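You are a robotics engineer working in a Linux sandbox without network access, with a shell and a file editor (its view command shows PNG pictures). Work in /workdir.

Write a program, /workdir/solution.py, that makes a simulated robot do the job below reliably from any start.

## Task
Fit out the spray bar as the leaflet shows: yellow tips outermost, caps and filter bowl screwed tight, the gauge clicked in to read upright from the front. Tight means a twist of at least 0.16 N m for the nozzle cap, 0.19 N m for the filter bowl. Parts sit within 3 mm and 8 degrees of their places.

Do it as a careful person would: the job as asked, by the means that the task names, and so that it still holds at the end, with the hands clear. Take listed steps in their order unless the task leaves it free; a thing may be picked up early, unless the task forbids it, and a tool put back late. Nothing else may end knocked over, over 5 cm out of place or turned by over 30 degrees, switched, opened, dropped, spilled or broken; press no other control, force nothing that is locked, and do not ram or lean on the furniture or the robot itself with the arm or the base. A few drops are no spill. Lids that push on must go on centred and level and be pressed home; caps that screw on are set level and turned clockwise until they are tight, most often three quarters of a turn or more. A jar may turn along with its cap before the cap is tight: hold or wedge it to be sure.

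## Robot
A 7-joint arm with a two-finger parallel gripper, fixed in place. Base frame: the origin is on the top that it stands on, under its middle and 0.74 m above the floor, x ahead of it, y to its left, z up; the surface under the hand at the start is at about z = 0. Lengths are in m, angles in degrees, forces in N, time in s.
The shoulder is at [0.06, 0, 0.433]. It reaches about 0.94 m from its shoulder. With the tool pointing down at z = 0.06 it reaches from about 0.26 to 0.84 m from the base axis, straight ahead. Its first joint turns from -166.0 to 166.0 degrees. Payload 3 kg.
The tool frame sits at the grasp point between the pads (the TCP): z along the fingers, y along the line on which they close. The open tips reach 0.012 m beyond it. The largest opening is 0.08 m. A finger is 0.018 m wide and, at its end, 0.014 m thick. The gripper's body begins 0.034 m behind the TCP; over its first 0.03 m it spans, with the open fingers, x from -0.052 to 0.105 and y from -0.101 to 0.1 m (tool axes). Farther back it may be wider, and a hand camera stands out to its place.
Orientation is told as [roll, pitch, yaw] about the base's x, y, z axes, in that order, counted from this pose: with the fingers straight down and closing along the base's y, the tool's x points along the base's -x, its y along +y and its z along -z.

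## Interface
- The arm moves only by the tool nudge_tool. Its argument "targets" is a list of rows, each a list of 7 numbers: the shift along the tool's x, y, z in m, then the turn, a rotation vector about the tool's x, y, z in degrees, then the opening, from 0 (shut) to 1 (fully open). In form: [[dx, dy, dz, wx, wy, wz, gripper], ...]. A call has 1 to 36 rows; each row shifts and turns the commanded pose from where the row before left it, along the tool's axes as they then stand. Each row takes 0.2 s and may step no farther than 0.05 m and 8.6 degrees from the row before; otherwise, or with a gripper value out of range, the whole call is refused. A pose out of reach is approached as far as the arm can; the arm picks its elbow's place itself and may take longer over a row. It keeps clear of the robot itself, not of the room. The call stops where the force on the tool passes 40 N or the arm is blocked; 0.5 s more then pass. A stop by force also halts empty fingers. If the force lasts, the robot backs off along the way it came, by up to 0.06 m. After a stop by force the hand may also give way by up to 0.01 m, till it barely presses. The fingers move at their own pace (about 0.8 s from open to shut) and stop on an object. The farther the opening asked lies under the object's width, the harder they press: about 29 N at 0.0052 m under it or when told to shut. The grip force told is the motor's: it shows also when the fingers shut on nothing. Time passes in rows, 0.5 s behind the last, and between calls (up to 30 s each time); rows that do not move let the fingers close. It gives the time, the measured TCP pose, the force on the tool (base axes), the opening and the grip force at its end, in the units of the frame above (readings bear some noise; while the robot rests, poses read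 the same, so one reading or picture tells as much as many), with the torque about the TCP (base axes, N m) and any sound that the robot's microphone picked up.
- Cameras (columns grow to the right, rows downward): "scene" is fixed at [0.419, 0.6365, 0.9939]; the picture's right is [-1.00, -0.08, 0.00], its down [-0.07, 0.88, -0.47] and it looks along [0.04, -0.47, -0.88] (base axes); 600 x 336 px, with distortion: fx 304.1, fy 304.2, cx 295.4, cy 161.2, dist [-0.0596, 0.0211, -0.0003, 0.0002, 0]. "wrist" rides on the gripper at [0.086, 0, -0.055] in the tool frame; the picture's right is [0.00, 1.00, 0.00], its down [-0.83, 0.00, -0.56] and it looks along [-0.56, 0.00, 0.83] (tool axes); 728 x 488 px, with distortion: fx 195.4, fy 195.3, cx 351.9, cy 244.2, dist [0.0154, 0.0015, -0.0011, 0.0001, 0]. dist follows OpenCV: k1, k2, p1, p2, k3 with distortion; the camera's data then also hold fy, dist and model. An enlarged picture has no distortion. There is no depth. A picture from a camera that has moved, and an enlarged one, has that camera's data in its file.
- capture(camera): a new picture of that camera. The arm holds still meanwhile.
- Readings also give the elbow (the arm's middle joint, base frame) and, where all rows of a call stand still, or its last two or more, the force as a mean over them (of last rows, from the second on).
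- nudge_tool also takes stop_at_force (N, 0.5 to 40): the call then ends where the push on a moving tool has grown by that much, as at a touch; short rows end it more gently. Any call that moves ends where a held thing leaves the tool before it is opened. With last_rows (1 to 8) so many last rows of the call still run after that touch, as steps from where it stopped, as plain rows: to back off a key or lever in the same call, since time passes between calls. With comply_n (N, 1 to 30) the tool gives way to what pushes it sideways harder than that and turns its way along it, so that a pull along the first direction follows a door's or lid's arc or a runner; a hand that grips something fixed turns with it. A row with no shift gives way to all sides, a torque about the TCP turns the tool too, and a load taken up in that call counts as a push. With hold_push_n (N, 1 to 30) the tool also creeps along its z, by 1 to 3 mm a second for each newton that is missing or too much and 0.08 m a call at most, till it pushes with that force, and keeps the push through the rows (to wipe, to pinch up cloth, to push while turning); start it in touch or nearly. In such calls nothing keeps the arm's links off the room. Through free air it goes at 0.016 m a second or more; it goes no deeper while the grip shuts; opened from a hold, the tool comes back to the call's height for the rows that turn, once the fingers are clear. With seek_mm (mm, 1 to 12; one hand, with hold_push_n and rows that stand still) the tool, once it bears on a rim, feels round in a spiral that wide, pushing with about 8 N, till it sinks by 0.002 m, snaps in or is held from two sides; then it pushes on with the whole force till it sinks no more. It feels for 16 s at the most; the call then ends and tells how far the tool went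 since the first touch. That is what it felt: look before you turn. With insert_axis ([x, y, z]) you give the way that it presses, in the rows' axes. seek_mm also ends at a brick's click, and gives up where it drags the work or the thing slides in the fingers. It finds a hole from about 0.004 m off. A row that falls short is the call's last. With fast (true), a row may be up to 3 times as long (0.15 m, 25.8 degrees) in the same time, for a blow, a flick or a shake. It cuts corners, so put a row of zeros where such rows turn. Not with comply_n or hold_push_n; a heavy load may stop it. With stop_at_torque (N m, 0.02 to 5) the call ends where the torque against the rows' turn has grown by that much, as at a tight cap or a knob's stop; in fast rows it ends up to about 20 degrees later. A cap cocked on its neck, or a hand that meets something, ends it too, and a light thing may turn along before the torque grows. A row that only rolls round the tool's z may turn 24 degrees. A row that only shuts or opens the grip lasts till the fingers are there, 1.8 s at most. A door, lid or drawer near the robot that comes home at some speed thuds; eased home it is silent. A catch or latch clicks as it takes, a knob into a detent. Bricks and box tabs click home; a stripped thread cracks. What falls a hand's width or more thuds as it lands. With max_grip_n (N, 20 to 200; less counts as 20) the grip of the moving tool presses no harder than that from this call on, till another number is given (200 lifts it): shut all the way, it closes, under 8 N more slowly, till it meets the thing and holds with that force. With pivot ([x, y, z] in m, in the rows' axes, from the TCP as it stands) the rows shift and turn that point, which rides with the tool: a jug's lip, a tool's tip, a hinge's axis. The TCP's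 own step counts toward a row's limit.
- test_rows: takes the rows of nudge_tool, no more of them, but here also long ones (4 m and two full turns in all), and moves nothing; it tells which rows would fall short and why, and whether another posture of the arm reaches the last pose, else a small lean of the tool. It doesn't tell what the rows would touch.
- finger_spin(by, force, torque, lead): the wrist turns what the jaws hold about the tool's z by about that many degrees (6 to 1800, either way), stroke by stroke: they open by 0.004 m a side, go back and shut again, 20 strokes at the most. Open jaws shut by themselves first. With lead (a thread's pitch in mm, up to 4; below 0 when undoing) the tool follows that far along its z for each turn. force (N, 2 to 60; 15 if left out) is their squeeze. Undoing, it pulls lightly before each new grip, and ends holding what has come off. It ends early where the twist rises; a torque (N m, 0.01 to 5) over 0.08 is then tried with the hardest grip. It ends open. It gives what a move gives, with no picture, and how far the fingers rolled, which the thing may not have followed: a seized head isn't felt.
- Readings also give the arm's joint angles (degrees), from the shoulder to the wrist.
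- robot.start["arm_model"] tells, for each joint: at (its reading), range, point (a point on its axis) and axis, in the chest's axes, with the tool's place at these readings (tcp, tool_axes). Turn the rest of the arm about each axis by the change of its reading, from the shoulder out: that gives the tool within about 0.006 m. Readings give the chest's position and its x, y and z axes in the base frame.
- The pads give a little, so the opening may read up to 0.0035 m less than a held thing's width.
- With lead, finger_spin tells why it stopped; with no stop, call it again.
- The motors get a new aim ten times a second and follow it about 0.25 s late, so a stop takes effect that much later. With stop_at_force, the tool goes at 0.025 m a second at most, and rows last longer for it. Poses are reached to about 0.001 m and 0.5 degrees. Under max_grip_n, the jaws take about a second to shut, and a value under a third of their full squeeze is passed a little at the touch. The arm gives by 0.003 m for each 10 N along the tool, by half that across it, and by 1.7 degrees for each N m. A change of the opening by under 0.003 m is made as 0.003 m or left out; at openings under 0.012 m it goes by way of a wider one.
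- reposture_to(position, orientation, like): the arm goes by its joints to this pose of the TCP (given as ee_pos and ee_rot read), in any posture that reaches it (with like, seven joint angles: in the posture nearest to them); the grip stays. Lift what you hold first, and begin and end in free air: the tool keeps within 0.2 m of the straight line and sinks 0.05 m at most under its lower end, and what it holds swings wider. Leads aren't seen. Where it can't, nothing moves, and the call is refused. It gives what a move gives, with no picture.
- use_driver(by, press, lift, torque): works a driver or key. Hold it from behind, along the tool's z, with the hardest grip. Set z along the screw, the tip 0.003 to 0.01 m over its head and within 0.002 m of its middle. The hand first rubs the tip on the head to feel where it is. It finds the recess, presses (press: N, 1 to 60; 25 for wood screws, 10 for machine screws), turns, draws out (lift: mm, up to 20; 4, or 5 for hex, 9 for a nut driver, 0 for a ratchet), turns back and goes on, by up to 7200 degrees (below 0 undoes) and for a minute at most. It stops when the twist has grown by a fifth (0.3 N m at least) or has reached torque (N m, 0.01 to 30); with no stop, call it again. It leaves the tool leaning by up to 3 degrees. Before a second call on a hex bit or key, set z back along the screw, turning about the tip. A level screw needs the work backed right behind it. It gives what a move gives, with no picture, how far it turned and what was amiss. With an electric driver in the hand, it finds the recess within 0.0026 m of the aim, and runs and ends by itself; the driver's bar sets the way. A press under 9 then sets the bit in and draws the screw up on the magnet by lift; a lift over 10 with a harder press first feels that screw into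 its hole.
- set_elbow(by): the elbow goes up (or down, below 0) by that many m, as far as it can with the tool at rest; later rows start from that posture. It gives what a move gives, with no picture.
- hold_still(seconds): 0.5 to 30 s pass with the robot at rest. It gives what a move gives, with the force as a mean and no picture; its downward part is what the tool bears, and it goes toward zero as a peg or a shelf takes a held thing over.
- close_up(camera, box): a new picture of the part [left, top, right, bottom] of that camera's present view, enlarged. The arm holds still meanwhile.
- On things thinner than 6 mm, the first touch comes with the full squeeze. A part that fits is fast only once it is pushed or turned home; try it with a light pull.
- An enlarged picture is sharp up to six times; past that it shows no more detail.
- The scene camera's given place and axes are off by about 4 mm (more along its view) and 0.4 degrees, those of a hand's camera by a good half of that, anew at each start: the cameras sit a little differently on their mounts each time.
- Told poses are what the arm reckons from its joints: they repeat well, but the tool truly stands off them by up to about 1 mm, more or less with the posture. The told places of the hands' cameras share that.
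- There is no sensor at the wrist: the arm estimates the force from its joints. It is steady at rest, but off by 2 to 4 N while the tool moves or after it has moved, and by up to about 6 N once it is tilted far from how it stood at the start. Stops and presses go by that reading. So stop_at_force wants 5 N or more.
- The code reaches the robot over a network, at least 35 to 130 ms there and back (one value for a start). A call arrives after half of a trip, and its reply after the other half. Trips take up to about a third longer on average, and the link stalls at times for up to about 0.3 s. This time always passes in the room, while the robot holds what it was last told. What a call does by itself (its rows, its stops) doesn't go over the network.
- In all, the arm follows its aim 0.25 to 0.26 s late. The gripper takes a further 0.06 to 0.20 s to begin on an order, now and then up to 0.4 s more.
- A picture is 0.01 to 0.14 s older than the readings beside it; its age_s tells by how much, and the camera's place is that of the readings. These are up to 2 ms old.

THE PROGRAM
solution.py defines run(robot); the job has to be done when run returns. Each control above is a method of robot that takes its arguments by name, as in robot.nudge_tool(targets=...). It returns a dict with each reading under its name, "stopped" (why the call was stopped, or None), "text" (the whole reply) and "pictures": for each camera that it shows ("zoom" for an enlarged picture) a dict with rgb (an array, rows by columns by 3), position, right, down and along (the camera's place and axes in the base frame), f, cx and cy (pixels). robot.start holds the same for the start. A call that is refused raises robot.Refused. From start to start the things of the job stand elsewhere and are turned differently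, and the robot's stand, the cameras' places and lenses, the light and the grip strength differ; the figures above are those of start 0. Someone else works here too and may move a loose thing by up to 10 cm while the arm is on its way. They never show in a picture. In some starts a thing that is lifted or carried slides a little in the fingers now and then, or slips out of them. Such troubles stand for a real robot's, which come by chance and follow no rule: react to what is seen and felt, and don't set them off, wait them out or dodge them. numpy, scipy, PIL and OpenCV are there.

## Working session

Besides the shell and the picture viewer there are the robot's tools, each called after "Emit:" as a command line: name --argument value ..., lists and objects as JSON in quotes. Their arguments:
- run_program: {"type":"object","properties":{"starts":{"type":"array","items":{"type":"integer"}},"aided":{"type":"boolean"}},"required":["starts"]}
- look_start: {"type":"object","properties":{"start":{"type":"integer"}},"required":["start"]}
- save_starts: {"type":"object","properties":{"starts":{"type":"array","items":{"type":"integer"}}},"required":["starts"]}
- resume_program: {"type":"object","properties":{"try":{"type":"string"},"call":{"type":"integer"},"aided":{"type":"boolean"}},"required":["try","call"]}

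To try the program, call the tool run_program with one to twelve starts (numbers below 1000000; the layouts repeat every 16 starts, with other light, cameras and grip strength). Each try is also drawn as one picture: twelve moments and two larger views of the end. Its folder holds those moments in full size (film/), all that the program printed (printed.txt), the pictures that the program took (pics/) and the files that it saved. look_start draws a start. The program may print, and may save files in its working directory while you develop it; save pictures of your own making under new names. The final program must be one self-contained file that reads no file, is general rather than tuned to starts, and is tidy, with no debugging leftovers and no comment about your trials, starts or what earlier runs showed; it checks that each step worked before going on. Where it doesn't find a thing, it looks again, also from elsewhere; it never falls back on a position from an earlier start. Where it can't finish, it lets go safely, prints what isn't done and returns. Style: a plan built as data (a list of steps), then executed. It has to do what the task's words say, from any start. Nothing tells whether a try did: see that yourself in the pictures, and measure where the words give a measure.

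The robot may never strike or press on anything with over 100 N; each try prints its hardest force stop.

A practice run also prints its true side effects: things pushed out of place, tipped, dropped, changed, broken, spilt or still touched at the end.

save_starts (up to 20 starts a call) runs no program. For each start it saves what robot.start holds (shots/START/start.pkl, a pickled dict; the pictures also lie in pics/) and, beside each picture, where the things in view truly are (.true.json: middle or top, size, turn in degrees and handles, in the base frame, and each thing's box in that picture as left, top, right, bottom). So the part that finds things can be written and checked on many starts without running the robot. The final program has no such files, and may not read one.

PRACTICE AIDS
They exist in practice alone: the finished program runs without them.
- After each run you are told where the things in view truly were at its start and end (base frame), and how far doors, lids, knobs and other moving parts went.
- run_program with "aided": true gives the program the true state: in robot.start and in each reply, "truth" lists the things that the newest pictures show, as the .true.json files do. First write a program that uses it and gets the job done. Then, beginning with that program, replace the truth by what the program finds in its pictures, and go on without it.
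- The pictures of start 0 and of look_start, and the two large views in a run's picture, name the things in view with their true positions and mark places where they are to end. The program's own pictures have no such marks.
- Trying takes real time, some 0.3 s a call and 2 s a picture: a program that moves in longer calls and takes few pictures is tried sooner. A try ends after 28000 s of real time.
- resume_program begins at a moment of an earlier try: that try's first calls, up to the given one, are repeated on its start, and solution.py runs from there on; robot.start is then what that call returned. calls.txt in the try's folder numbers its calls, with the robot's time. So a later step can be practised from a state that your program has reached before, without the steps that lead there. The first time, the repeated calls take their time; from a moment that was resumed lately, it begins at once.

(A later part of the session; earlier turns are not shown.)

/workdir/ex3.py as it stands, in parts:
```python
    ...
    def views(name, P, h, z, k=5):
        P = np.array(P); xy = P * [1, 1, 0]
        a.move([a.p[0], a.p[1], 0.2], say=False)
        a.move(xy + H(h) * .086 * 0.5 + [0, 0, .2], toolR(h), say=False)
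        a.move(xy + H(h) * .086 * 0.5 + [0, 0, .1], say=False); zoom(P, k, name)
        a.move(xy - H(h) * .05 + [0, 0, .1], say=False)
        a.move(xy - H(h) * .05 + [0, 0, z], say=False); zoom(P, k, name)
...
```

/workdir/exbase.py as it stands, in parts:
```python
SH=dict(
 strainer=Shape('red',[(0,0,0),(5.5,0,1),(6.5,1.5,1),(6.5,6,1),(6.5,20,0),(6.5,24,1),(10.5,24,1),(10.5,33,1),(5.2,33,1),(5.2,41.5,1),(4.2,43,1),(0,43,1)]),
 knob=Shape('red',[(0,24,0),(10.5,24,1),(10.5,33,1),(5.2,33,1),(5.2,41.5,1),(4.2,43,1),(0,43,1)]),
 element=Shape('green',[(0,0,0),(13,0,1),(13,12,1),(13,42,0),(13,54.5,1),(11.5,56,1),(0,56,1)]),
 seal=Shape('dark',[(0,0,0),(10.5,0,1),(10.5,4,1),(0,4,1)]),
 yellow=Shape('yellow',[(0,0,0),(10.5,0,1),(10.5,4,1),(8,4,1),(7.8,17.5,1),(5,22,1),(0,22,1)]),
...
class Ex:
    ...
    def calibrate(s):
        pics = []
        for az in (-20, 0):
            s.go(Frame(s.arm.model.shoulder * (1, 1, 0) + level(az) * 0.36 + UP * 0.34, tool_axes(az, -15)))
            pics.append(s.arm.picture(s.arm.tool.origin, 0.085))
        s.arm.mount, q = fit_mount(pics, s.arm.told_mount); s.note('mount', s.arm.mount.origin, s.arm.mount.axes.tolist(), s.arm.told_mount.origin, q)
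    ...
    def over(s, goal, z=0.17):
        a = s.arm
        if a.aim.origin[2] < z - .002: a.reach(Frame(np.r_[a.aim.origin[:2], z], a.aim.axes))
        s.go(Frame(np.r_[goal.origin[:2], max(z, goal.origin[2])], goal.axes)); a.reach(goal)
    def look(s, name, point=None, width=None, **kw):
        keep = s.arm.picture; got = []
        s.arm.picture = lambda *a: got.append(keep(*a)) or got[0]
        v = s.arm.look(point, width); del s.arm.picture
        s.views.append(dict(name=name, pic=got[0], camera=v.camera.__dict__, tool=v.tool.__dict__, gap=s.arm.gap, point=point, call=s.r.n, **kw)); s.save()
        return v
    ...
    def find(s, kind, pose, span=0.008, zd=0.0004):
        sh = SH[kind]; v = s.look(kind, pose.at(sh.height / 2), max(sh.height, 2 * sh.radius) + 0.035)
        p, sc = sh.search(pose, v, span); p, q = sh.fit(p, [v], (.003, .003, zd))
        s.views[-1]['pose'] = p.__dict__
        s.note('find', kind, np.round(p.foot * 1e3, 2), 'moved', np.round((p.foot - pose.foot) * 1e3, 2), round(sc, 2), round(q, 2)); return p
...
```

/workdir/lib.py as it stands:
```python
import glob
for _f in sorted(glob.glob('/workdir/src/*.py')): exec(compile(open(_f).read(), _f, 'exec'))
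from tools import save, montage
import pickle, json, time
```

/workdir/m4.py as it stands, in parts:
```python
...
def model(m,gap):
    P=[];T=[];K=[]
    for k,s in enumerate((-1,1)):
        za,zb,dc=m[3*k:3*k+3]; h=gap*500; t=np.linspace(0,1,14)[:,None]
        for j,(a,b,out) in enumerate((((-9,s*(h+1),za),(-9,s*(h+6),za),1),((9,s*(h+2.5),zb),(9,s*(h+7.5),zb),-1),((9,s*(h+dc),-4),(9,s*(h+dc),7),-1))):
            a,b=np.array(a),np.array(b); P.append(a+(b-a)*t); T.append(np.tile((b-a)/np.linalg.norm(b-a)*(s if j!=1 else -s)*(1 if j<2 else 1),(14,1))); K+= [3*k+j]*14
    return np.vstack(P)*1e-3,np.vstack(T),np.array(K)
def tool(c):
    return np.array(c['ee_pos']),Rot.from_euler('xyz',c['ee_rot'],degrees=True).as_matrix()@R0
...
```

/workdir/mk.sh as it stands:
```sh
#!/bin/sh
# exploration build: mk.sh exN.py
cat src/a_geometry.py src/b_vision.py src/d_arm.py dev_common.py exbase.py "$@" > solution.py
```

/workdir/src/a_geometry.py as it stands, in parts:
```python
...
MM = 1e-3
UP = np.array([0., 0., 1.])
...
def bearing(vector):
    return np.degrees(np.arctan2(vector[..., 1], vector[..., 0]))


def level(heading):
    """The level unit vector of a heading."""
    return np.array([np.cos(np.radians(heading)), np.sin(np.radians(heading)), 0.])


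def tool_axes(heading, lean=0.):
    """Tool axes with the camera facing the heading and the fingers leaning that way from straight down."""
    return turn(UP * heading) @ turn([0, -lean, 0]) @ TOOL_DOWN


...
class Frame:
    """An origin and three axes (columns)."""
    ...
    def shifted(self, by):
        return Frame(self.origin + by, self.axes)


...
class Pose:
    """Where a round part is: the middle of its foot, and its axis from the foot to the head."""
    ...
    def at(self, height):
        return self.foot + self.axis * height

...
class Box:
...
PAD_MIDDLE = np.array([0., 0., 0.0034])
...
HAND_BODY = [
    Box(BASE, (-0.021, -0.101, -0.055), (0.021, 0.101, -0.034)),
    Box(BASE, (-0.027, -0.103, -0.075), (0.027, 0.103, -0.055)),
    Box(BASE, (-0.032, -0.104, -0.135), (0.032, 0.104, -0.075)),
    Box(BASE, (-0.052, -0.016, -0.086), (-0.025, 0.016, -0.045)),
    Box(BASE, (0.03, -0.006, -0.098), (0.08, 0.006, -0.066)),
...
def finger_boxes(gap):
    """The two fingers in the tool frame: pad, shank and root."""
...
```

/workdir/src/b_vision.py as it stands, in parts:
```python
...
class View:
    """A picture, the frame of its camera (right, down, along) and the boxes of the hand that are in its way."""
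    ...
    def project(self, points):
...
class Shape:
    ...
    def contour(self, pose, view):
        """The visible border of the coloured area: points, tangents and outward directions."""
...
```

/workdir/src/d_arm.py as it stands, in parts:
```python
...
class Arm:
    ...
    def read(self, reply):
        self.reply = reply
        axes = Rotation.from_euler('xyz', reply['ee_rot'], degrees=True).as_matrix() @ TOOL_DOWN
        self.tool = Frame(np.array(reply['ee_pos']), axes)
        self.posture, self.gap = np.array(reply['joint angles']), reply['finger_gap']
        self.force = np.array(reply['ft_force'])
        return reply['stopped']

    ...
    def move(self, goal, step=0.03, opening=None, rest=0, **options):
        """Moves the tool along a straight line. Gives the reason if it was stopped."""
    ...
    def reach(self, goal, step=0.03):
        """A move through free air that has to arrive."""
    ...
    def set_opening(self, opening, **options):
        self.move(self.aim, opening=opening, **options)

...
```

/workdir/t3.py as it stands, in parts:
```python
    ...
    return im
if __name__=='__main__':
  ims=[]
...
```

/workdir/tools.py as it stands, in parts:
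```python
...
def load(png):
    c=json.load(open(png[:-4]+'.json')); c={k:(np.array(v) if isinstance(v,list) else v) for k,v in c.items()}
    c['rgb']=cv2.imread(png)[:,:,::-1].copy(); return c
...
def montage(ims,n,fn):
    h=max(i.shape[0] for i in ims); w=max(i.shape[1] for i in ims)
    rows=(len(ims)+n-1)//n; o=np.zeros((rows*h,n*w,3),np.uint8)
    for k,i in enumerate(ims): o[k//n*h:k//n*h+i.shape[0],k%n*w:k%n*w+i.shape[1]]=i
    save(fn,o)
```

Emit:
run_program --starts '[0]' --aided true

```text
start 0: the program ran to its end; ended at 170 s after 128 calls; force stops 0; side effects: none; picture: runs/009_start0/film.png
truly, at the start (base frame, m): nozzle strainer middle [0.378, 0.166, 0.022], turned 48.0 degrees; nozzle seal middle [0.687, 0.286, 0.017], turned -135.0 degrees; nozzle strainer middle [0.605, 0.024, 0.022], turned 160.0 degrees; nozzle seal middle [0.655, 0.254, 0.017], turned -135.0 degrees; blue spray tip middle [0.196, -0.266, 0.011], turned 174.0 degrees; nozzle strainer middle [0.388, 0.233, 0.022], turned 172.0 degrees; nozzle seal middle [0.623, 0.222, 0.017], turned -135.0 degrees; blue spray tip middle [0.175, -0.215, 0.011], turned -165.0 degrees; nozzle strainer middle [0.829, 0.14, 0.022], turned 47.0 degrees; nozzle seal middle [0.591, 0.19, 0.017], turned -135.0 degrees; yellow spray tip middle [0.056, -0.241, 0.011], turned -132.0 degrees; filter element middle [0.548, 0.387, 0.028], turned -129.0 degrees; nozzle cap middle [0.24, -0.226, 0.014], turned -151.0 degrees; nozzle cap middle [0.14, -0.313, 0.014], turned -141.0 degrees; nozzle cap middle [0.372, -0.352, 0.014], turned -138.0 degrees; nozzle cap middle [0.294, -0.308, 0.014], turned 63.0 degrees
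truly, at the end (base frame, m): nozzle strainer middle [0.469, 0.045, 0.071], turned -165.0 degrees; nozzle seal middle [0.687, 0.286, 0.017], turned -135.0 degrees; nozzle strainer middle [0.605, 0.024, 0.022], turned 160.0 degrees; nozzle seal middle [0.655, 0.254, 0.017], turned -135.0 degrees; blue spray tip middle [0.196, -0.266, 0.011], turned 174.0 degrees; nozzle strainer middle [0.388, 0.233, 0.022], turned 172.0 degrees; nozzle seal middle [0.623, 0.222, 0.017], turned -135.0 degrees; blue spray tip middle [0.175, -0.215, 0.011], turned -165.0 degrees; nozzle strainer middle [0.829, 0.14, 0.022], turned 47.0 degrees; nozzle seal middle [0.469, 0.046, 0.084], turned -65.0 degrees; filter element middle [0.548, 0.387, 0.028], turned -129.0 degrees; nozzle cap middle [0.24, -0.226, 0.014], turned -151.0 degrees; nozzle cap middle [0.14, -0.313, 0.014], turned -141.0 degrees; nozzle cap middle [0.469, 0.045, 0.075], turned 175.0 degrees; filter bowl middle [0.347, 0.087, 0.023], turned 11.0 degrees; pressure gauge middle [0.223, -0.046, 0.031], turned -135.0 degrees
```

```bash
cd /workdir && cat > lg.sh <<'E'
#!/bin/sh
# compact view of a log: lg.sh rundir
grep -v -E '^[0-9]+ (close_up|capture)' "$1/log.txt" | sed -e "s/{'position.*} ->/->/" -e "s/'targets': //" -e "s/nudge_tool/n/" -e 's/reposture_to/R/' -e 's/, / /g' -e 's/ rows sum//' -e "s/'//g"
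E
chmod +x lg.sh; ./lg.sh runs/009_start0 | grep -E '#|stop|spin| g [0-9.]+\} .*gap 0.0[0-3][0-9]* [1-9]' | cut -c1-330 | awk '!/ n .*[ []-?[0-9][0-9]\.[0-9] .*\] g/ || /stop/' ; cat > sheet.py <<'E'
from lib import *
import sys
exec(open('exbase.py').read())
def sheet(V,fn,n=5,S=290):
    ims=[]
    for d in V:
        pic=d['pic']; tool=Frame(**d['tool']); v=View(pic,Frame(**d['camera']),[Box(tool@b.frame,b.low,b.high) for b in finger_boxes(d['gap'])+HAND_BODY[:1]])
        c=v.project(d['point']) if d['point'] is not None else v.size/2; k=S/488*1.1
        M=np.array([[k,0,S/2-k*c[0]],[0,k,S/2-k*c[1]]]); im=cv2.warpAffine(cv2.GaussianBlur(pic['rgb'],(0,0),.6),M,(S,S),flags=cv2.INTER_CUBIC)
        im=(255*(im/255.)**.7).astype(np.uint8)
        if 'pose' in d:
            for p in v.project(SH[d['name'].split('_')[0]].contour(Pose(**d['pose']),v)[0][::3]): cv2.circle(im,(int((p[0]*k+M[0,2])*16),int((p[1]*k+M[1,2])*16)),10,(0,255,255),-1,cv2.LINE_AA,4)
        cv2.putText(im,f"{d['call']} {d['name']}",(3,14),0,.5,(255,255,255),1); ims.append(im)
    montage(ims,n,fn)
if __name__=='__main__':
    V=pickle.load(open(sys.argv[1]+'/views.pkl','rb'))
    if len(sys.argv)>2: V=eval('V['+sys.argv[2]+']')
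    sheet(V,'v/a.png',*map(int,sys.argv[3:]))
E
python sheet.py runs/009_start0 : 6 250
```

```text
  # mount [ 0.08460177 -0.00022245 -0.05489012] [[0.00048752496476462065 -0.8262980895646962 -0.5632328377333323] [0.9999962227659602 0.001926358496505268 -0.0019605093102420803] [0.0027049534601052013 -0.5632297544738529 0.8262959075912834]] [ 0.08592148 -0.00039819 -0.05435063] 0.9285714285714286
  # find strainer [379.2  167.12  -0.53] moved [ 1.2   1.12 -0.53] 0.78 0.82
  # inhand strainer [-0.82 -0.04 35.85] [  0.9   0.3 -57.3] planned [ 2.000e-02 -1.000e-01  3.653e+01] 0.86
  # find bore [469.99  45.25  73.61] moved [1.39 0.35 0.31] 0.93 1.0
  # inhand strainer [-0.7  -0.08 35.71] [  0.9   0.3 -57.3] planned [-0.82 -0.04 35.85] 0.87
28 n {11 [0.0 0.0 33.0 0.0 0.0 0.0] g 0.0 stop_at_force: 6} -> 28.9 [0.47 0.0449 0.0874] [-0.2 -0.2 6.1] F [-1.1 1.7 1.4] T [-0.14 -0.08 0.03] gap 0.0198 28.6 stopped in row 11: the force on the tool changed by as much as was asked; the commanded pose now lies on the rows line as far along as the tool got ["stopped in row 11: th
  # foot [0.47084148 0.04477932 0.0516915 ]
  # find knob [470.19  45.34  49.42] moved [ 0.2   0.1  -0.58] 0.98 0.89
  # find seal [592.56 191.47  14.44] moved [ 1.56  1.47 -0.56] 0.69 0.85
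  # inhand seal [-2.35  0.11 10.79] [ -0.9  -1.6 -57.3] planned [-0.38 -0.12 10.76] 0.94
  # find knob [469.73  45.06  49.75] moved [-0.26 -0.18 -0.25] 0.97 0.88
  # inhand seal [-2.54  0.12 11.51] [ -0.6  -0.6 -57.3] planned [-2.35  0.11 10.79] 1.0
57 n {6 [0.0 0.0 17.0 0.0 0.0 0.0] g 19.5 stop_at_force: 6} -> 57.6 [0.4682 0.0448 0.0954] [-0.2 0.0 5.8] F [-1.0 4.1 -0.8] T [-0.39 -0.13 -0.01] gap 0.0205 5.6 stopped in row 6: the force on the tool changed by as much as was asked; the commanded pose now lies on the rows line as far along as the tool got ["stopped in row 6: th
  # foot [0.47072143 0.04513588 0.08388715]
  # find yellow [ 5.6080e+01 -2.4175e+02 -2.0000e-01] moved [ 0.08 -0.75 -0.2 ] 0.96 0.93
  # inhand yellow [ 0.76 -0.02 17.7 ] [  0.    0.1 -57.3] planned [ 0.76 -0.02 17.7 ] 0.0
  # inhand yellow [-0.04 -0.07 16.9 ] [  0.1   0.1 -57.3] planned [ 0.76 -0.02 17.7 ] 0.0
85 n {5 [0.0 0.0 15.0 0.0 0.0 0.0] g 0.0 stop_at_force: 6} -> 92.6 [0.4698 0.0449 0.1059] [0.0 -0.1 6.0] F [-1.4 3.2 2.0] T [-0.25 -0.09 0.03] gap 0.0 19.6 stopped in row 5: the force on the tool changed by as much as was asked; the commanded pose now lies on the rows line as far along as the tool got ["stopped in row 5: the for
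  # foot [0.46987631 0.04483967 0.08899675]
  # find yellow [467.95  44.77  76.45] moved [ -1.77  -0.29 -10.55] 0.22 0.44
  # find cap [ 295.03 -309.38    0.4 ] moved [ 1.03 -1.38  0.4 ] 0.48 0.6
99 n {1 [0.0 0.0 0.0 0.0 0.0 0.0] g 0.0} -> 107.7 [0.295 -0.3092 0.0206] [0.0 0.2 -49.8] F [-3.3 4.6 1.7] T [-0.46 -0.4 0.05] gap 0.0335 28.8   {mean force: [-3.31 4.68 1.63]} 
  # inhand cap [ 1.47 -0.07 19.63] [ -2.    0.4 -57.3] planned [-0.22 -0.09 20.2 ] 0.76
  # find yellow [462.22  43.56  86.94] moved [-7.51 -1.5  -0.06] 0.23 0.22
  # inhand cap [ 1.61  0.02 19.57] [ -2.1   0.4 -57.3] planned [ 1.47 -0.07 19.63] 0.77
114 n {18 [0.0 0.0 53.0 0.0 0.0 0.0] g 0.0 stop_at_force: 6} -> 124.2 [0.4641 0.0439 0.1065] [-0.1 -0.1 5.9] F [-3.0 0.2 0.2] T [0.06 -0.35 0.02] gap 0.0335 28.6 stopped in row 11: the force on the tool changed by as much as was asked; the commanded pose now lies on the rows line as far along as the tool got ["stopped in row 11:
  # foot [0.46253239 0.04372743 0.08692337]
117 finger_spin {by: 900 force: 15 torque: 0.24 lead: 3} -> 159.5 [0.4672 0.0451 0.106] [0.3 0.4 35.5] F [-0.2 2.8 0.5] T [-0.28 0.05 0.03] gap 0.0 14.4 the grip shut on nothing [stopped: the grip shut on nothing] {mean force: [-0.15 2.76 0.47] fingers rolled: 330.0 strokes: 3} 
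  # time: 159.5
stopped: the grip shut on nothing
120 finger_spin {by: 900 force: 15 torque: 0.24 lead: 3} -> 162.9 [0.4672 0.0451 0.106] [0.3 0.4 35.5] F [-0.2 2.8 0.5] T [-0.28 0.04 0.03] gap 0.0 14.6 the jaws are shut and hold nothing [stopped: the jaws are shut and hold nothing] {mean force: [-0.17 2.76 0.47] fingers rolled: 0.0 strokes: 0} 
  # time: 162.9
stopped: the jaws are shut and hold nothing
  # find cap [468.31  45.15  63.28] moved [ 6.1   1.59 -3.72] 0.36 0.7
```

View /workdir/v/a.png

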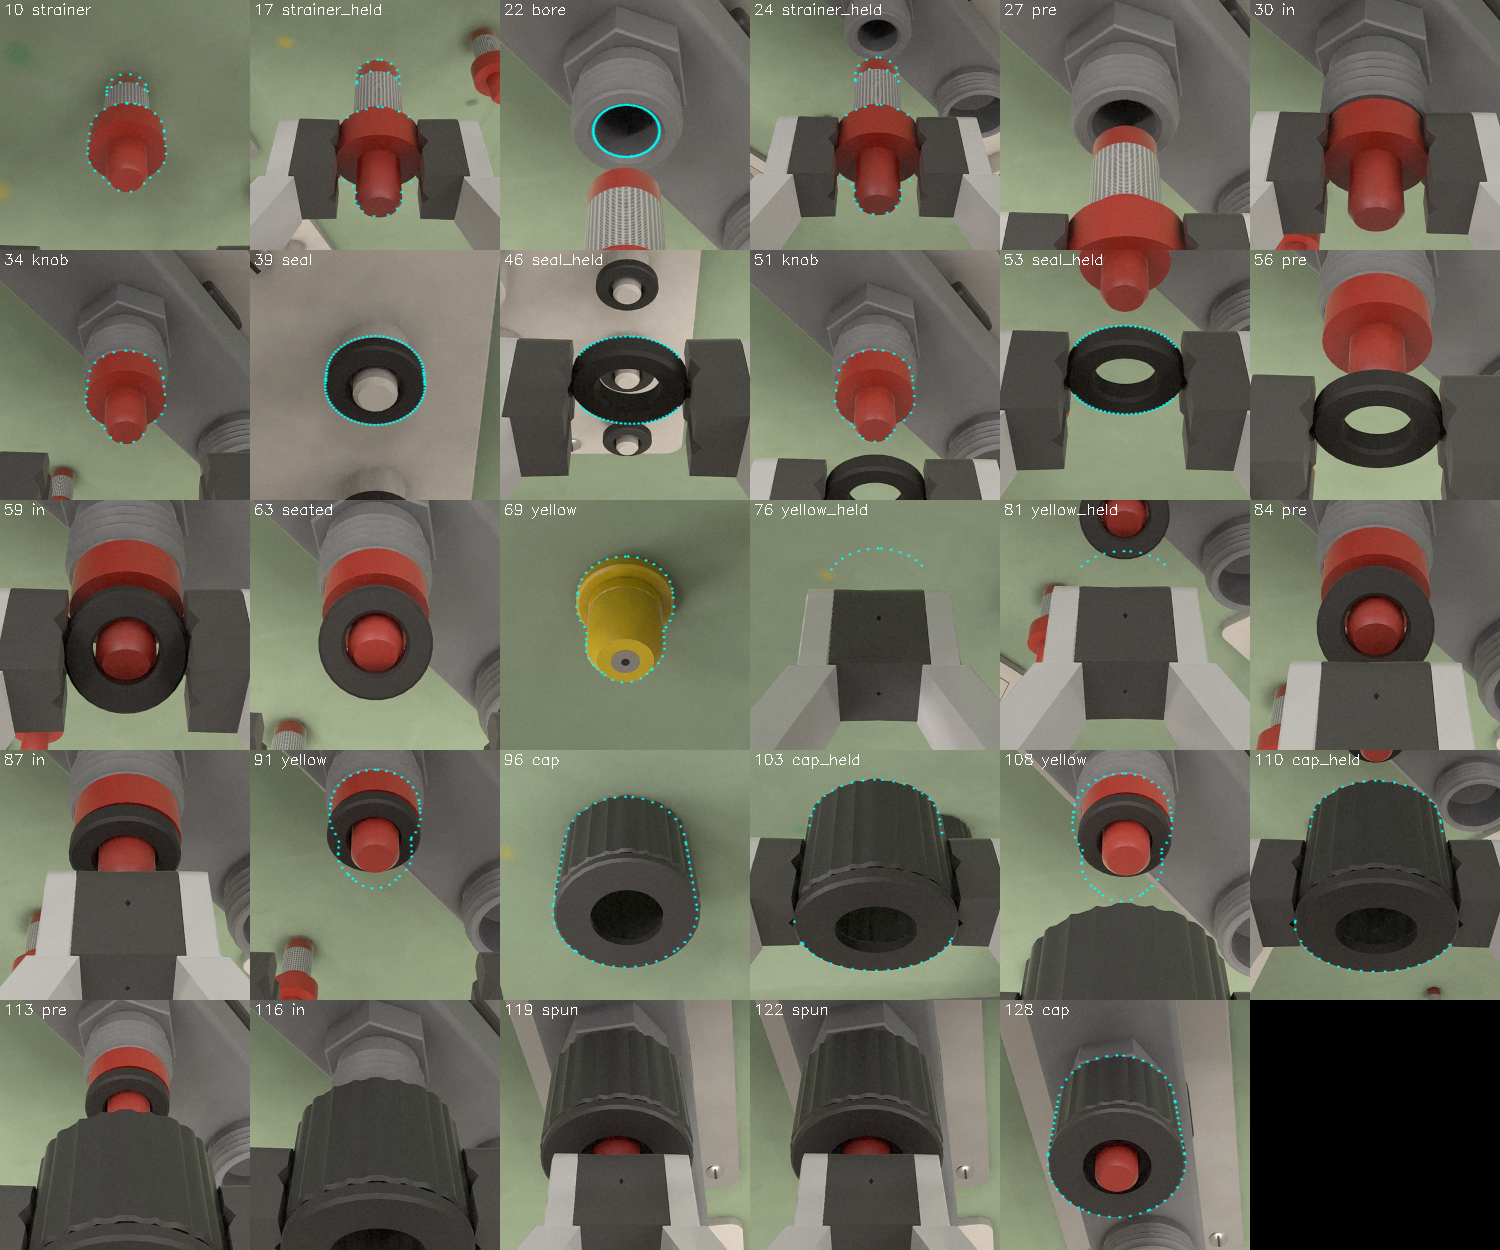

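```bash
cd /workdir && ./lg.sh runs/009_start0 | grep -E '^(6[4-9]|7[0-7]|4[0-4]|1[1-5]) ' | cut -c1-250; ls runs/009_start0 runs/009_start0/film; cat runs/009_start0/calls.txt | sed -n 68,76p | cut -c1-200
```

```text
11 n {1 [-1.6 0.4 25.5 0.0 0.0 0.0] g 35.0} -> 11.1 [0.3788 0.1674 0.0561] [-0.1 0.2 28.0] F [-1.5 1.5 1.0] T [-0.14 -0.13 0.05] gap 0.0348 0.0    
12 n {3 [0.0 0.0 20.0 0.0 0.0 0.0] g 35.0} -> 12.4 [0.3791 0.1673 0.0358] [-0.1 0.1 28.0] F [-1.4 1.2 0.1] T [-0.01 -0.19 0.05] gap 0.0348 0.0    
13 n {1 [0.0 0.0 0.0 0.0 0.0 0.0] g 0.0} -> 13.6 [0.3792 0.1673 0.036] [-0.1 0.1 28.0] F [-1.4 1.2 0.4] T [-0.01 -0.19 0.05] gap 0.0198 29.2   {mean force: [-1.43 1.28 0.33]} 
14 n {3 [0.0 0.0 -30.0 0.0 0.0 0.0] g 0.0} -> 15.0 [0.3792 0.1675 0.0659] [-0.1 0.1 28.0] F [-1.7 2.0 0.1] T [-0.22 -0.07 -0.01] gap 0.0198 29.1    
15 n {2 [0.0 0.0 -40.0 0.0 0.0 0.0] g 0.0} -> 16.0 [0.3786 0.1671 0.1062] [-0.1 0.2 28.0] F [-0.5 3.1 -0.8] T [-0.33 -0.03 -0.07] gap 0.0198 28.6    
40 n {1 [-2.1 -0.1 25.6 0.0 0.0 0.0] g 35.0} -> 40.1 [0.5924 0.1914 0.0457] [-0.1 0.1 44.9] F [-2.0 1.3 1.8] T [-0.16 -0.2 -0.01] gap 0.0338 0.1    
41 n {2 [0.0 0.0 20.0 0.0 0.0 0.0] g 35.0} -> 41.1 [0.5924 0.1914 0.0253] [-0.1 0.0 45.0] F [-1.9 0.1 0.3] T [0.03 -0.22 0.1] gap 0.0338 0.0    
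42 n {1 [0.0 0.0 0.0 0.0 0.0 0.0] g 19.5} -> 42.9 [0.5922 0.1913 0.0252] [-0.1 0.0 45.0] F [-1.7 0.4 0.2] T [0.03 -0.2 0.11] gap 0.0208 5.9   {mean force: [-1.64 0.38 0.28]} 
43 n {3 [0.0 0.0 -30.0 0.0 0.0 0.0] g 19.5} -> 44.1 [0.5922 0.1914 0.055] [-0.1 0.1 45.0] F [-1.7 4.3 -0.6] T [-0.46 -0.17 -0.01] gap 0.0208 5.9    
44 n {2 [0.0 0.0 -40.0 0.0 0.0 0.0] g 19.5} -> 45.1 [0.5925 0.1914 0.0954] [-0.1 0.1 45.0] F [-1.8 3.6 -2.1] T [-0.35 -0.15 -0.05] gap 0.0208 6.0    
64 n {2 [0.0 -0.2 -44.6 0.0 0.0 0.0] g 35.0} -> 63.9 [0.4668 0.0448 0.1705] [-0.1 0.0 5.8] F [-0.5 0.5 -1.3] T [-0.04 -0.04 -0.02] gap 0.0346 0.1    
65 n {1 [-1.4 -0.1 0.5 0.1 -0.0 -0.0] g 35.0} -> 64.7 [0.4687 0.045 0.1695] [-0.1 0.0 5.8] F [-0.9 0.2 0.8] T [-0.02 -0.18 0.0] gap 0.0346 0.0    
66 R -> 69.4 [0.056 -0.2406 0.1698] [0.2 0.0 -80.0] F [-1.0 2.6 0.5] T [-0.29 -0.14 0.06] gap 0.0346 0.0    [40.7 -17.8 -117.9 159.3 127.0 -19.5 -127.1]
67 n {4 [0.0 0.0 107.6 0.0 0.0 0.0] g 35.0} -> 71.4 [0.0558 -0.2403 0.0628] [0.1 0.0 -80.1] F [-0.5 0.8 2.1] T [-0.06 -0.12 0.0] gap 0.0346 0.1    
70 n {1 [-0.8 -0.0 25.2 0.0 0.0 0.0] g 35.0} -> 73.7 [0.0558 -0.2412 0.0377] [0.1 0.0 -80.0] F [-0.7 2.4 1.0] T [-0.18 0.01 -0.08] gap 0.0346 0.1    
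71 n {2 [0.0 0.0 20.0 0.0 0.0 0.0] g 35.0} -> 74.8 [0.0562 -0.2424 0.0174] [0.1 0.0 -80.1] F [-1.2 3.1 1.4] T [-0.32 -0.21 0.03] gap 0.0346 0.1    
72 n {1 [0.0 0.0 0.0 0.0 0.0 0.0] g 0.0} -> 76.0 [0.0562 -0.2425 0.0175] [0.1 0.0 -80.0] F [-1.4 3.0 1.5] T [-0.32 -0.23 0.04] gap 0.0 20.5   {mean force: [-1.39 3.01 1.46]} 
73 n {3 [0.0 0.0 -30.0 0.0 0.0 0.0] g 0.0} -> 77.2 [0.0562 -0.2415 0.0472] [0.0 -0.1 -80.0] F [-1.0 1.0 -1.0] T [-0.07 -0.19 -0.05] gap 0.0 20.5    
74 n {2 [0.0 0.0 -40.0 0.0 0.0 0.0] g 0.0} -> 78.4 [0.0556 -0.2414 0.0866] [0.1 0.0 -80.1] F [-1.1 2.2 0.0] T [-0.19 -0.03 -0.03] gap 0.0 19.9    
77 n {3 [0.0 0.0 -82.8 0.0 0.0 0.0] g 0.0} -> 82.0 [0.0562 -0.2416 0.1704] [-0.2 0.1 -80.0] F [-1.4 1.7 -1.1] T [-0.16 -0.11 -0.01] gap 0.0 19.7    
runs/009_start0:
calls.txt
film
film.png
log.txt
pics
printed.txt
solution.py
views.pkl

runs/009_start0/film:
00_0s.png
01_10s.png
02_22s.png
03_40s.png
04_50s.png
05_63s.png
06_75s.png
07_87s.png
08_98s.png
09_115s.png
10_159s.png
11_170s.png
68 72.6 s hold_still
69 72.7 s close_up
70 73.7 s nudge_tool
71 74.8 s nudge_tool
72 76.0 s nudge_tool
73 77.2 s nudge_tool
74 78.4 s nudge_tool
75 79.6 s hold_still
76 79.7 s close_up
```

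```bash
cd /workdir && python -c "
from tools import *
import glob
a=[cv2.imread(f'runs/009_start0/film/{n}.png')[:,:,::-1] for n in ('05_63s','06_75s','07_87s')]
print(a[0].shape)
f=sorted(glob.glob('runs/009_start0/pics/*.png')); print([x.split('/')[-1] for x in f])
V=pickle.load(open('runs/009_start0/views.pkl','rb'))
montage(a+[v['pic']['rgb'] for v in V if v['call']==76],2,'v/a.png')"
```

```text
(400, 640, 3)
['000_scene.png', '000_wrist.png', '003_zoom.png', '007_zoom.png', '012_zoom.png', '020_zoom.png', '026_zoom.png', '028_zoom.png', '031_zoom.png', '035_zoom.png', '039_zoom.png', '045_zoom.png', '054_zoom.png', '060_zoom.png', '062_zoom.png', '065_zoom.png', '069_zoom.png', '074_zoom.png', '081_zoom.png', '089_zoom.png', '096_zoom.png', '099_zoom.png', '103_zoom.png', '108_zoom.png', '114_zoom.png', '122_zoom.png', '128_zoom.png', '130_zoom.png', '133_zoom.png', '137_zoom.png', '141_zoom.png', '144_zoom.png', '151_zoom.png']
```

View /workdir/v/a.png

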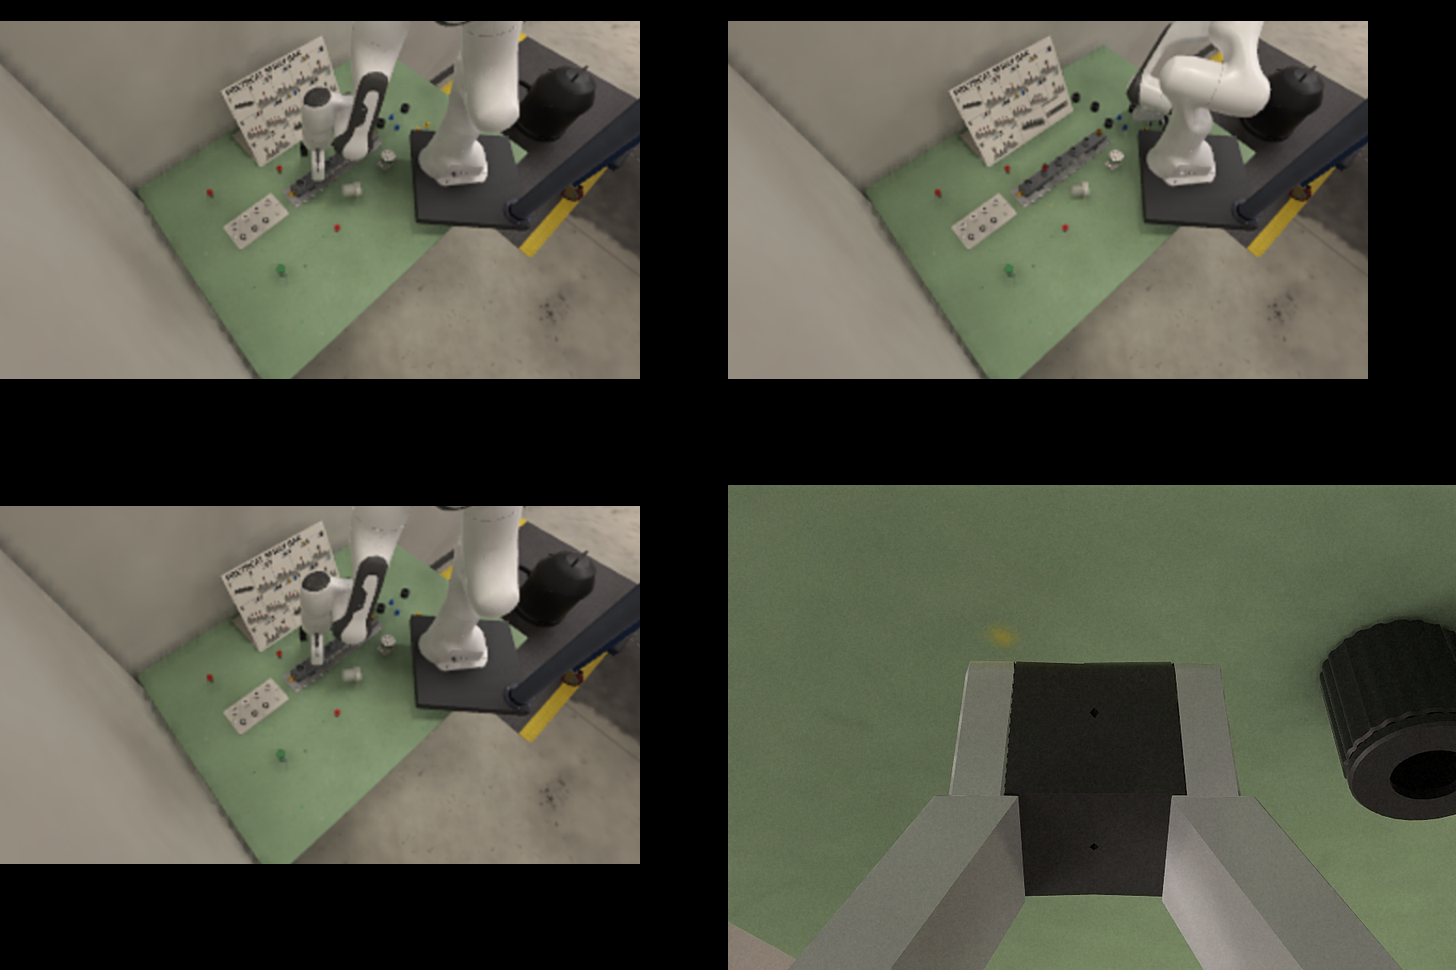

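```bash
cd /workdir
cat > ex7.py <<'E'
def run(robot):
    e = Ex(robot); a = e.arm; e.calibrate()
    u = level(-135); neck = np.array([.5216, .0977, 0])
    things = [('strainer', (.378, .166, 0), .043, .05), ('element', (.548, .387, 0), .056, .07), ('seal', (.591, .190, .015), .004, .035), ('blue', (.196, -.266, 0), .022, .04), ('cap', (.24, -.226, 0), .028, .055), ('bowl', (.347, .087, 0), .047, .09),
              ('neck', neck + UP * .058, 0, .06), ('coupler', neck + u * .337 + UP * .0646, 0, .04)] + [('bore', neck + u * (.075 + .065 * k) + UP * .0733, 0, .04) for k in range(4)]
    for g, (name, P, h, w) in enumerate(things):
        P = np.array(P); az = bearing(P - a.model.shoulder); z = max(P[2] + h + .03, .07 if name != 'neck' else .1, .09 if name == 'bowl' else 0)
        e.over(Frame(np.r_[P[:2], z], tool_axes(az - 90)))
        for d in (-90, 0, 90, 180):
            a.reach(Frame(np.r_[P[:2], z], tool_axes(az + d))); e.look(name, P + UP * h / 2, w + .01, group=g)
        a.reach(Frame(np.r_[P[:2], z + .01] + level(az + 180) * .06, tool_axes(az + 180))); e.look(name, P + UP * h / 2, w + .01, group=g)
        a.reach(Frame(np.r_[P[:2], .17], tool_axes(az + 180)))
    for name, P, hg, close in (('strainer', (.378, .166, 0), .0335, 0), ('seal', (.591, .190, .015), .0076, .0195), ('blue', (.196, -.266, 0), .014, 0), ('cap', (.24, -.226, 0), .017, 0), ('element', (.548, .387, 0), .046, 0)):
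        sh = SH[name]; pose = Pose(np.array(P), UP); az = bearing(pose.foot - a.model.shoulder); R = tool_axes(az)
        a.opening = 2 * sh.radius + .012
        e.over(Frame(pose.at(hg + .045), R)); pose = e.find(name, pose)
        for dx in (0, 2.5, -2.5, 5):
            g = Frame(pose.at(hg) - R @ PAD_MIDDLE + level(az) * (dx - 1) * MM, R)
            a.reach(g, .01); e.look(name + '_open', pose.at(sh.height / 2), sh.height + .03, dx=dx)
            a.set_opening(close); e.look(name + '_shut', pose.at(sh.height / 2), sh.height + .03, dx=dx)
            a.set_opening(2 * sh.radius + .012); a.reach(g.shifted(UP * .045)); pose = e.find(name, pose)
E
./mk.sh ex7.py
```

```text
(no output)
```

Emit:
run_program --starts '[0]' --aided true

```text
start 0: the program crashed; ended at 146 s after 92 calls; force stops 0; side effects: none; picture: runs/010_start0/film.png
truly, at the start (base frame, m): nozzle strainer middle [0.378, 0.166, 0.022], turned 48.0 degrees; nozzle seal middle [0.687, 0.286, 0.017], turned -135.0 degrees; nozzle strainer middle [0.605, 0.024, 0.022], turned 160.0 degrees; nozzle seal middle [0.655, 0.254, 0.017], turned -135.0 degrees; blue spray tip middle [0.196, -0.266, 0.011], turned 174.0 degrees; nozzle strainer middle [0.388, 0.233, 0.022], turned 172.0 degrees; nozzle seal middle [0.623, 0.222, 0.017], turned -135.0 degrees; blue spray tip middle [0.175, -0.215, 0.011], turned -165.0 degrees; nozzle strainer middle [0.829, 0.14, 0.022], turned 47.0 degrees; nozzle seal middle [0.591, 0.19, 0.017], turned -135.0 degrees; yellow spray tip middle [0.056, -0.241, 0.011], turned -132.0 degrees; filter element middle [0.548, 0.387, 0.028], turned -129.0 degrees; nozzle cap middle [0.24, -0.226, 0.014], turned -151.0 degrees; nozzle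 cap middle [0.14, -0.313, 0.014], turned -141.0 degrees; nozzle cap middle [0.372, -0.352, 0.014], turned -138.0 degrees; nozzle cap middle [0.294, -0.308, 0.014], turned 63.0 degrees
truly, at the end (base frame, m): nozzle strainer middle [0.378, 0.166, 0.022], turned 48.0 degrees; yellow spray tip middle [0.095, -0.21, 0.011], turned -103.0 degrees; nozzle strainer middle [0.605, 0.024, 0.022], turned 160.0 degrees; nozzle seal middle [0.655, 0.254, 0.017], turned -135.0 degrees; blue spray tip middle [0.196, -0.266, 0.011], turned 174.0 degrees; nozzle strainer middle [0.388, 0.233, 0.022], turned 172.0 degrees; blue spray tip middle [0.175, -0.215, 0.011], turned -165.0 degrees; nozzle strainer middle [0.829, 0.14, 0.022], turned 47.0 degrees; yellow spray tip middle [0.056, -0.241, 0.011], turned -132.0 degrees; filter element middle [0.548, 0.387, 0.028], turned -129.0 degrees; nozzle cap middle [0.24, -0.226, 0.014], turned -151.0 degrees; nozzle cap middle [0.14, -0.313, 0.014], turned -141.0 degrees; nozzle cap middle [0.372, -0.352, 0.014], turned -138.0 degrees; nozzle cap middle [0.294, -0.308, 0.014], turned 63.0 degrees; filter bowl middle [0.347, 0.087, 0.023], turned 11.0 degrees; pressure gauge middle [0.223, -0.046, 0.031], turned -135.0 degrees
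Traceback (most recent call last):
  File "solution.py", line 647, in run
    a.reach(Frame(np.r_[P[:2], z], tool_axes(az + d))); e.look(name, P + UP * h / 2, w + .01, group=g)
    ~~~~~~~^^^^^^^^^^^^^^^^^^^^^^^^^^^^^^^^^^^^^^^^^^^
  File "solution.py", line 518, in reach
    raise Trouble('the arm fell short')
<run_path>.Trouble: the arm fell short
```

```bash
cd /workdir && ./lg.sh runs/010_start0 | tail -12 | cut -c1-420; python -c "
import pickle;s=pickle.load(open('shots/0/start.pkl','rb'));print(s['arm_model']['range']);print([k for k in s if k.startswith('joints')],[s[k] for k in s if k.startswith('joints')])"
```

```text
69 n {15 [0.0 0.0 0.0 0.0 0.0 -90.0] g 80.0} -> 109.3 [0.1964 -0.2657 0.07] [-0.2 -0.2 27.3] F [0.7 2.1 -1.4] T [-0.23 0.01 0.14] gap 0.0801 0.1    
72 n {15 [0.0 0.0 0.0 0.0 0.0 -90.0] g 80.0} -> 114.4 [0.1958 -0.2659 0.0696] [0.0 0.2 117.1] F [-2.3 0.9 -0.2] T [-0.04 -0.26 -0.03] gap 0.0801 0.2    
75 n {3 [-60.0 -0.0 -10.0 0.0 0.0 0.0] g 80.0} -> 117.8 [0.1681 -0.2122 0.0798] [0.0 0.1 117.2] F [-1.5 2.4 3.0] T [-0.21 -0.11 -0.02] gap 0.0801 0.1    
78 n {4 [60.0 0.0 -90.0 0.0 0.0 0.0] g 80.0} -> 120.8 [0.1958 -0.2665 0.1698] [-0.1 0.0 117.3] F [-2.0 3.2 -1.0] T [-0.33 -0.24 -0.05] gap 0.0801 0.1    
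79 R -> 126.9 [0.2401 -0.2258 0.1703] [0.1 0.0 -141.6] F [-2.0 4.0 -0.8] T [-0.33 -0.24 -0.02] gap 0.0801 0.1    [46.1 15.3 -79.1 169.3 63.5 16.7 46.5]
80 n {4 [0.0 0.0 100.0 0.0 0.0 0.0] g 80.0} -> 128.4 [0.2402 -0.226 0.0692] [0.0 -0.2 -141.6] F [-1.3 2.5 -0.4] T [-0.2 -0.16 0.07] gap 0.0801 0.0    
81 n {1 [0.0 0.0 0.0 0.0 0.0 0.0] g 80.0} -> 129.3 [0.2403 -0.2259 0.0696] [0.0 -0.2 -141.5] F [-1.7 2.4 -0.2] T [-0.18 -0.2 0.08] gap 0.0801 0.0   {mean force: [-1.68 2.39 -0.25]} 
84 n {16 [0.0 0.0 0.0 0.0 0.0 -90.0] g 80.0} -> 134.4 [0.2404 -0.226 0.0697] [0.1 0.1 -51.2] F [-1.7 4.3 -0.7] T [-0.42 -0.27 0.04] gap 0.0801 0.1    
87 n {16 [0.0 0.0 0.0 0.0 0.0 -90.0] g 80.0} -> 139.5 [0.2402 -0.2261 0.0707] [0.1 -0.3 38.8] F [-2.4 1.7 -1.3] T [-0.13 -0.25 -0.07] gap 0.0801 0.0    
90 n {15 [0.0 0.0 0.0 0.0 0.0 -90.0] g 80.0} -> 144.1 [0.2408 -0.2243 0.0701] [0.2 0.4 109.7] F [-2.1 2.9 0.6] T [-0.4 -0.29 0.03] gap 0.0801 0.0   {out of reach approached as far as the arm can: row 13 (row 13: joint 2 7 at its end (1 is at the shoulder); short by 0.001 m and 6.0 degrees)} 
91 n {4 [1.2 1.5 0.1 0.3 -0.4 -18.8] g 80.0} -> 144.9 [0.2406 -0.2232 0.0701] [0.1 0.4 110.2] F [-1.1 2.4 0.3] T [-0.24 -0.14 0.03] gap 0.0801 0.0   {out of reach approached as far as the arm can: row 1 (row 1: joint 2 7 at its end (1 is at the shoulder); short by 0.002 m and 4.0 degrees)} 
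92 n {4 [2.2 1.8 0.1 0.2 -0.4 -18.3] g 80.0} -> 145.7 [0.242 -0.2222 0.0703] [0.6 0.3 110.7] F [-2.2 2.7 -0.5] T [-0.21 -0.27 0.04] gap 0.0801 0.0   {out of reach approached as far as the arm can: row 1 (row 1: joint 2 7 at its end (1 is at the shoulder); short by 0.002 m and 4.0 degrees)} 
[[-164.0, 164.0], [-99.0, 99.0], [-164.0, 164.0], [6.0, 174.0], [-164.0, 164.0], [-33.0, 179.0], [-209.0, 119.0]]
[] []
```

```bash
cd /workdir && cp runs/010_start0/views.pkl v/views_a.pkl && python - <<'E'
s=open('ex7.py').read()
s=s.replace("things = [('strainer', (.378, .166, 0), .043, .05), ('element', (.548, .387, 0), .056, .07), ('seal', (.591, .190, .015), .004, .035), ('blue', (.196, -.266, 0), .022, .04), ('cap', (.24, -.226, 0), .028, .055),","things = [('cap', (.14, -.313, 0), .028, .055),")
s=s.replace("e.over(Frame(np.r_[P[:2], z], tool_axes(az - 90)))","e.over(Frame(np.r_[P[:2], z], tool_axes(az - 90)), .105)").replace("np.r_[P[:2], .17]","np.r_[P[:2], .105]")
s=s.replace("e.over(Frame(pose.at(hg + .045), R))","e.over(Frame(pose.at(hg + .045), R), .12)").replace("('cap', (.24, -.226, 0), .017, 0)","('cap', (.14, -.313, 0), .017, 0)").replace("group=g","group=g + 10")
s=s.replace("            a.reach(Frame(np.r_[P[:2], z], tool_axes(az + d))); e.look","            a.move(Frame(np.r_[P[:2], z], tool_axes(az + d))); e.look")
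s=s.replace("a.reach(Frame(np.r_[P[:2], z + .01] + level(az + 180) * .06, tool_axes(az + 180)))","a.move(Frame(np.r_[P[:2], z] + level(az) * .0, tool_axes(az + 90))); a.move(Frame(np.r_[P[:2], z] + level(az) * .06, tool_axes(az + 20)))").replace("a.reach(Frame(np.r_[P[:2], .105], tool_axes(az + 180)))","a.move(Frame(np.r_[P[:2], .105], tool_axes(az + 20)))")
s=s.replace("for d in (-90, 0, 90, 180):","for d in (-90, 0, 90, 180):")
open('ex7.py','w').write(s)
E
./mk.sh ex7.py
```

```text
(no output)
```

Emit:
run_program --starts '[0]' --aided true

```text
start 0: the program ran to its end; ended at 464 s after 383 calls; force stops 0; side effects: none; picture: runs/011_start0/film.png
truly, at the start (base frame, m): nozzle strainer middle [0.378, 0.166, 0.022], turned 48.0 degrees; nozzle seal middle [0.687, 0.286, 0.017], turned -135.0 degrees; nozzle strainer middle [0.605, 0.024, 0.022], turned 160.0 degrees; nozzle seal middle [0.655, 0.254, 0.017], turned -135.0 degrees; blue spray tip middle [0.196, -0.266, 0.011], turned 174.0 degrees; nozzle strainer middle [0.388, 0.233, 0.022], turned 172.0 degrees; nozzle seal middle [0.623, 0.222, 0.017], turned -135.0 degrees; blue spray tip middle [0.175, -0.215, 0.011], turned -165.0 degrees; nozzle strainer middle [0.829, 0.14, 0.022], turned 47.0 degrees; nozzle seal middle [0.591, 0.19, 0.017], turned -135.0 degrees; yellow spray tip middle [0.056, -0.241, 0.011], turned -132.0 degrees; filter element middle [0.548, 0.387, 0.028], turned -129.0 degrees; nozzle cap middle [0.24, -0.226, 0.014], turned -151.0 degrees; nozzle cap middle [0.14, -0.313, 0.014], turned -141.0 degrees; nozzle cap middle [0.372, -0.352, 0.014], turned -138.0 degrees; nozzle cap middle [0.294, -0.308, 0.014], turned 63.0 degrees
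truly, at the end (base frame, m): nozzle seal middle [0.687, 0.286, 0.017], turned -135.0 degrees; nozzle strainer middle [0.605, 0.024, 0.022], turned 160.0 degrees; nozzle seal middle [0.655, 0.254, 0.017], turned -135.0 degrees; nozzle seal middle [0.623, 0.222, 0.017], turned -135.0 degrees; blue spray tip middle [0.175, -0.215, 0.011], turned -165.0 degrees; nozzle strainer middle [0.829, 0.14, 0.022], turned 47.0 degrees; nozzle seal middle [0.592, 0.189, 0.017], turned -136.0 degrees; filter element middle [0.548, 0.387, 0.028], turned -130.0 degrees; pressure gauge middle [0.223, -0.046, 0.031], turned -135.0 degrees
```

```bash
cd /workdir && ./lg.sh runs/011_start0 | grep -E '# find' | cut -c1-100; python - <<'E'
from sheet import *
V=pickle.load(open('v/views_a.pkl','rb'))[:20]+pickle.load(open('runs/011_start0/views.pkl','rb'))
pickle.dump(V,open('v/views.pkl','wb'))
G=[v for v in V if 'group' in v]
sheet([v for i,v in enumerate(G) if i%5 in (0,2,4) and v['group'] not in (15,16)],'v/a.png',6,250)
E
```

```text
  # find strainer [379.52 167.35  -0.46] moved [ 1.52  1.35 -0.46] 0.79 0.79
  # find strainer [379.44 167.52  -0.8 ] moved [-0.09  0.17 -0.34] 0.82 0.83
  # find strainer [379.72 167.64  -1.06] moved [ 0.28  0.12 -0.26] 0.83 0.79
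  # find strainer [379.92 167.69  -1.24] moved [ 0.2   0.06 -0.18] 0.84 0.85
  # find strainer [380.07 167.84  -1.33] moved [ 0.16  0.14 -0.09] 0.84 0.9
  # find seal [593.09 191.    14.44] moved [ 2.09  1.   -0.56] 0.69 0.85
  # find seal [593.38 191.08  14.03] moved [ 0.29  0.08 -0.41] 0.76 0.94
  # find seal [594.07 190.16  13.66] moved [ 0.68 -0.93 -0.36] 0.82 0.97
  # find seal [594.26 190.25  13.42] moved [ 0.19  0.09 -0.24] 0.94 0.88
  # find seal [594.3  190.4   13.28] moved [ 0.04  0.15 -0.15] 0.98 0.88
  # find blue [ 1.9726e+02 -2.6860e+02  3.0000e-02] moved [ 1.26 -2.6   0.03] 0.92 0.86
  # find blue [ 1.9731e+02 -2.6802e+02  9.0000e-02] moved [0.05 0.58 0.06] 0.92 0.88
  # find blue [ 1.9772e+02 -2.6777e+02  7.0000e-02] moved [ 0.41  0.25 -0.02] 0.92 0.88
  # find blue [ 1.9850e+02 -2.6767e+02  8.0000e-02] moved [0.77 0.1  0.01] 0.92 0.88
  # find blue [ 1.9857e+02 -2.6784e+02  1.3000e-01] moved [ 0.08 -0.17  0.05] 0.92 0.87
  # find cap [ 140.92 -314.51    0.86] moved [ 0.92 -1.51  0.86] 0.46 0.68
  # find cap [ 140.89 -313.84    1.31] moved [-0.03  0.67  0.45] 0.57 0.63
  # find cap [ 141.2  -313.65    1.64] moved [0.31 0.19 0.34] 0.58 0.63
  # find cap [ 141.9  -313.33    1.83] moved [0.7  0.33 0.18] 0.65 0.64
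  # find cap [ 142.45 -312.99    1.95] moved [0.55 0.33 0.12] 0.64 0.59
  # find element [548.75 389.11  -0.62] moved [ 0.75  2.11 -0.62] 0.55 0.66
  # find element [549.05 389.3   -0.9 ] moved [ 0.29  0.19 -0.28] 0.6 0.68
  # find element [549.44 389.02  -0.94] moved [ 0.39 -0.28 -0.04] 0.6 0.67
  # find element [549.02 389.31  -1.07] moved [-0.42  0.29 -0.13] 0.61 0.7
  # find element [549.   389.22  -1.14] moved [-0.02 -0.08 -0.07] 0.59 0.66
```

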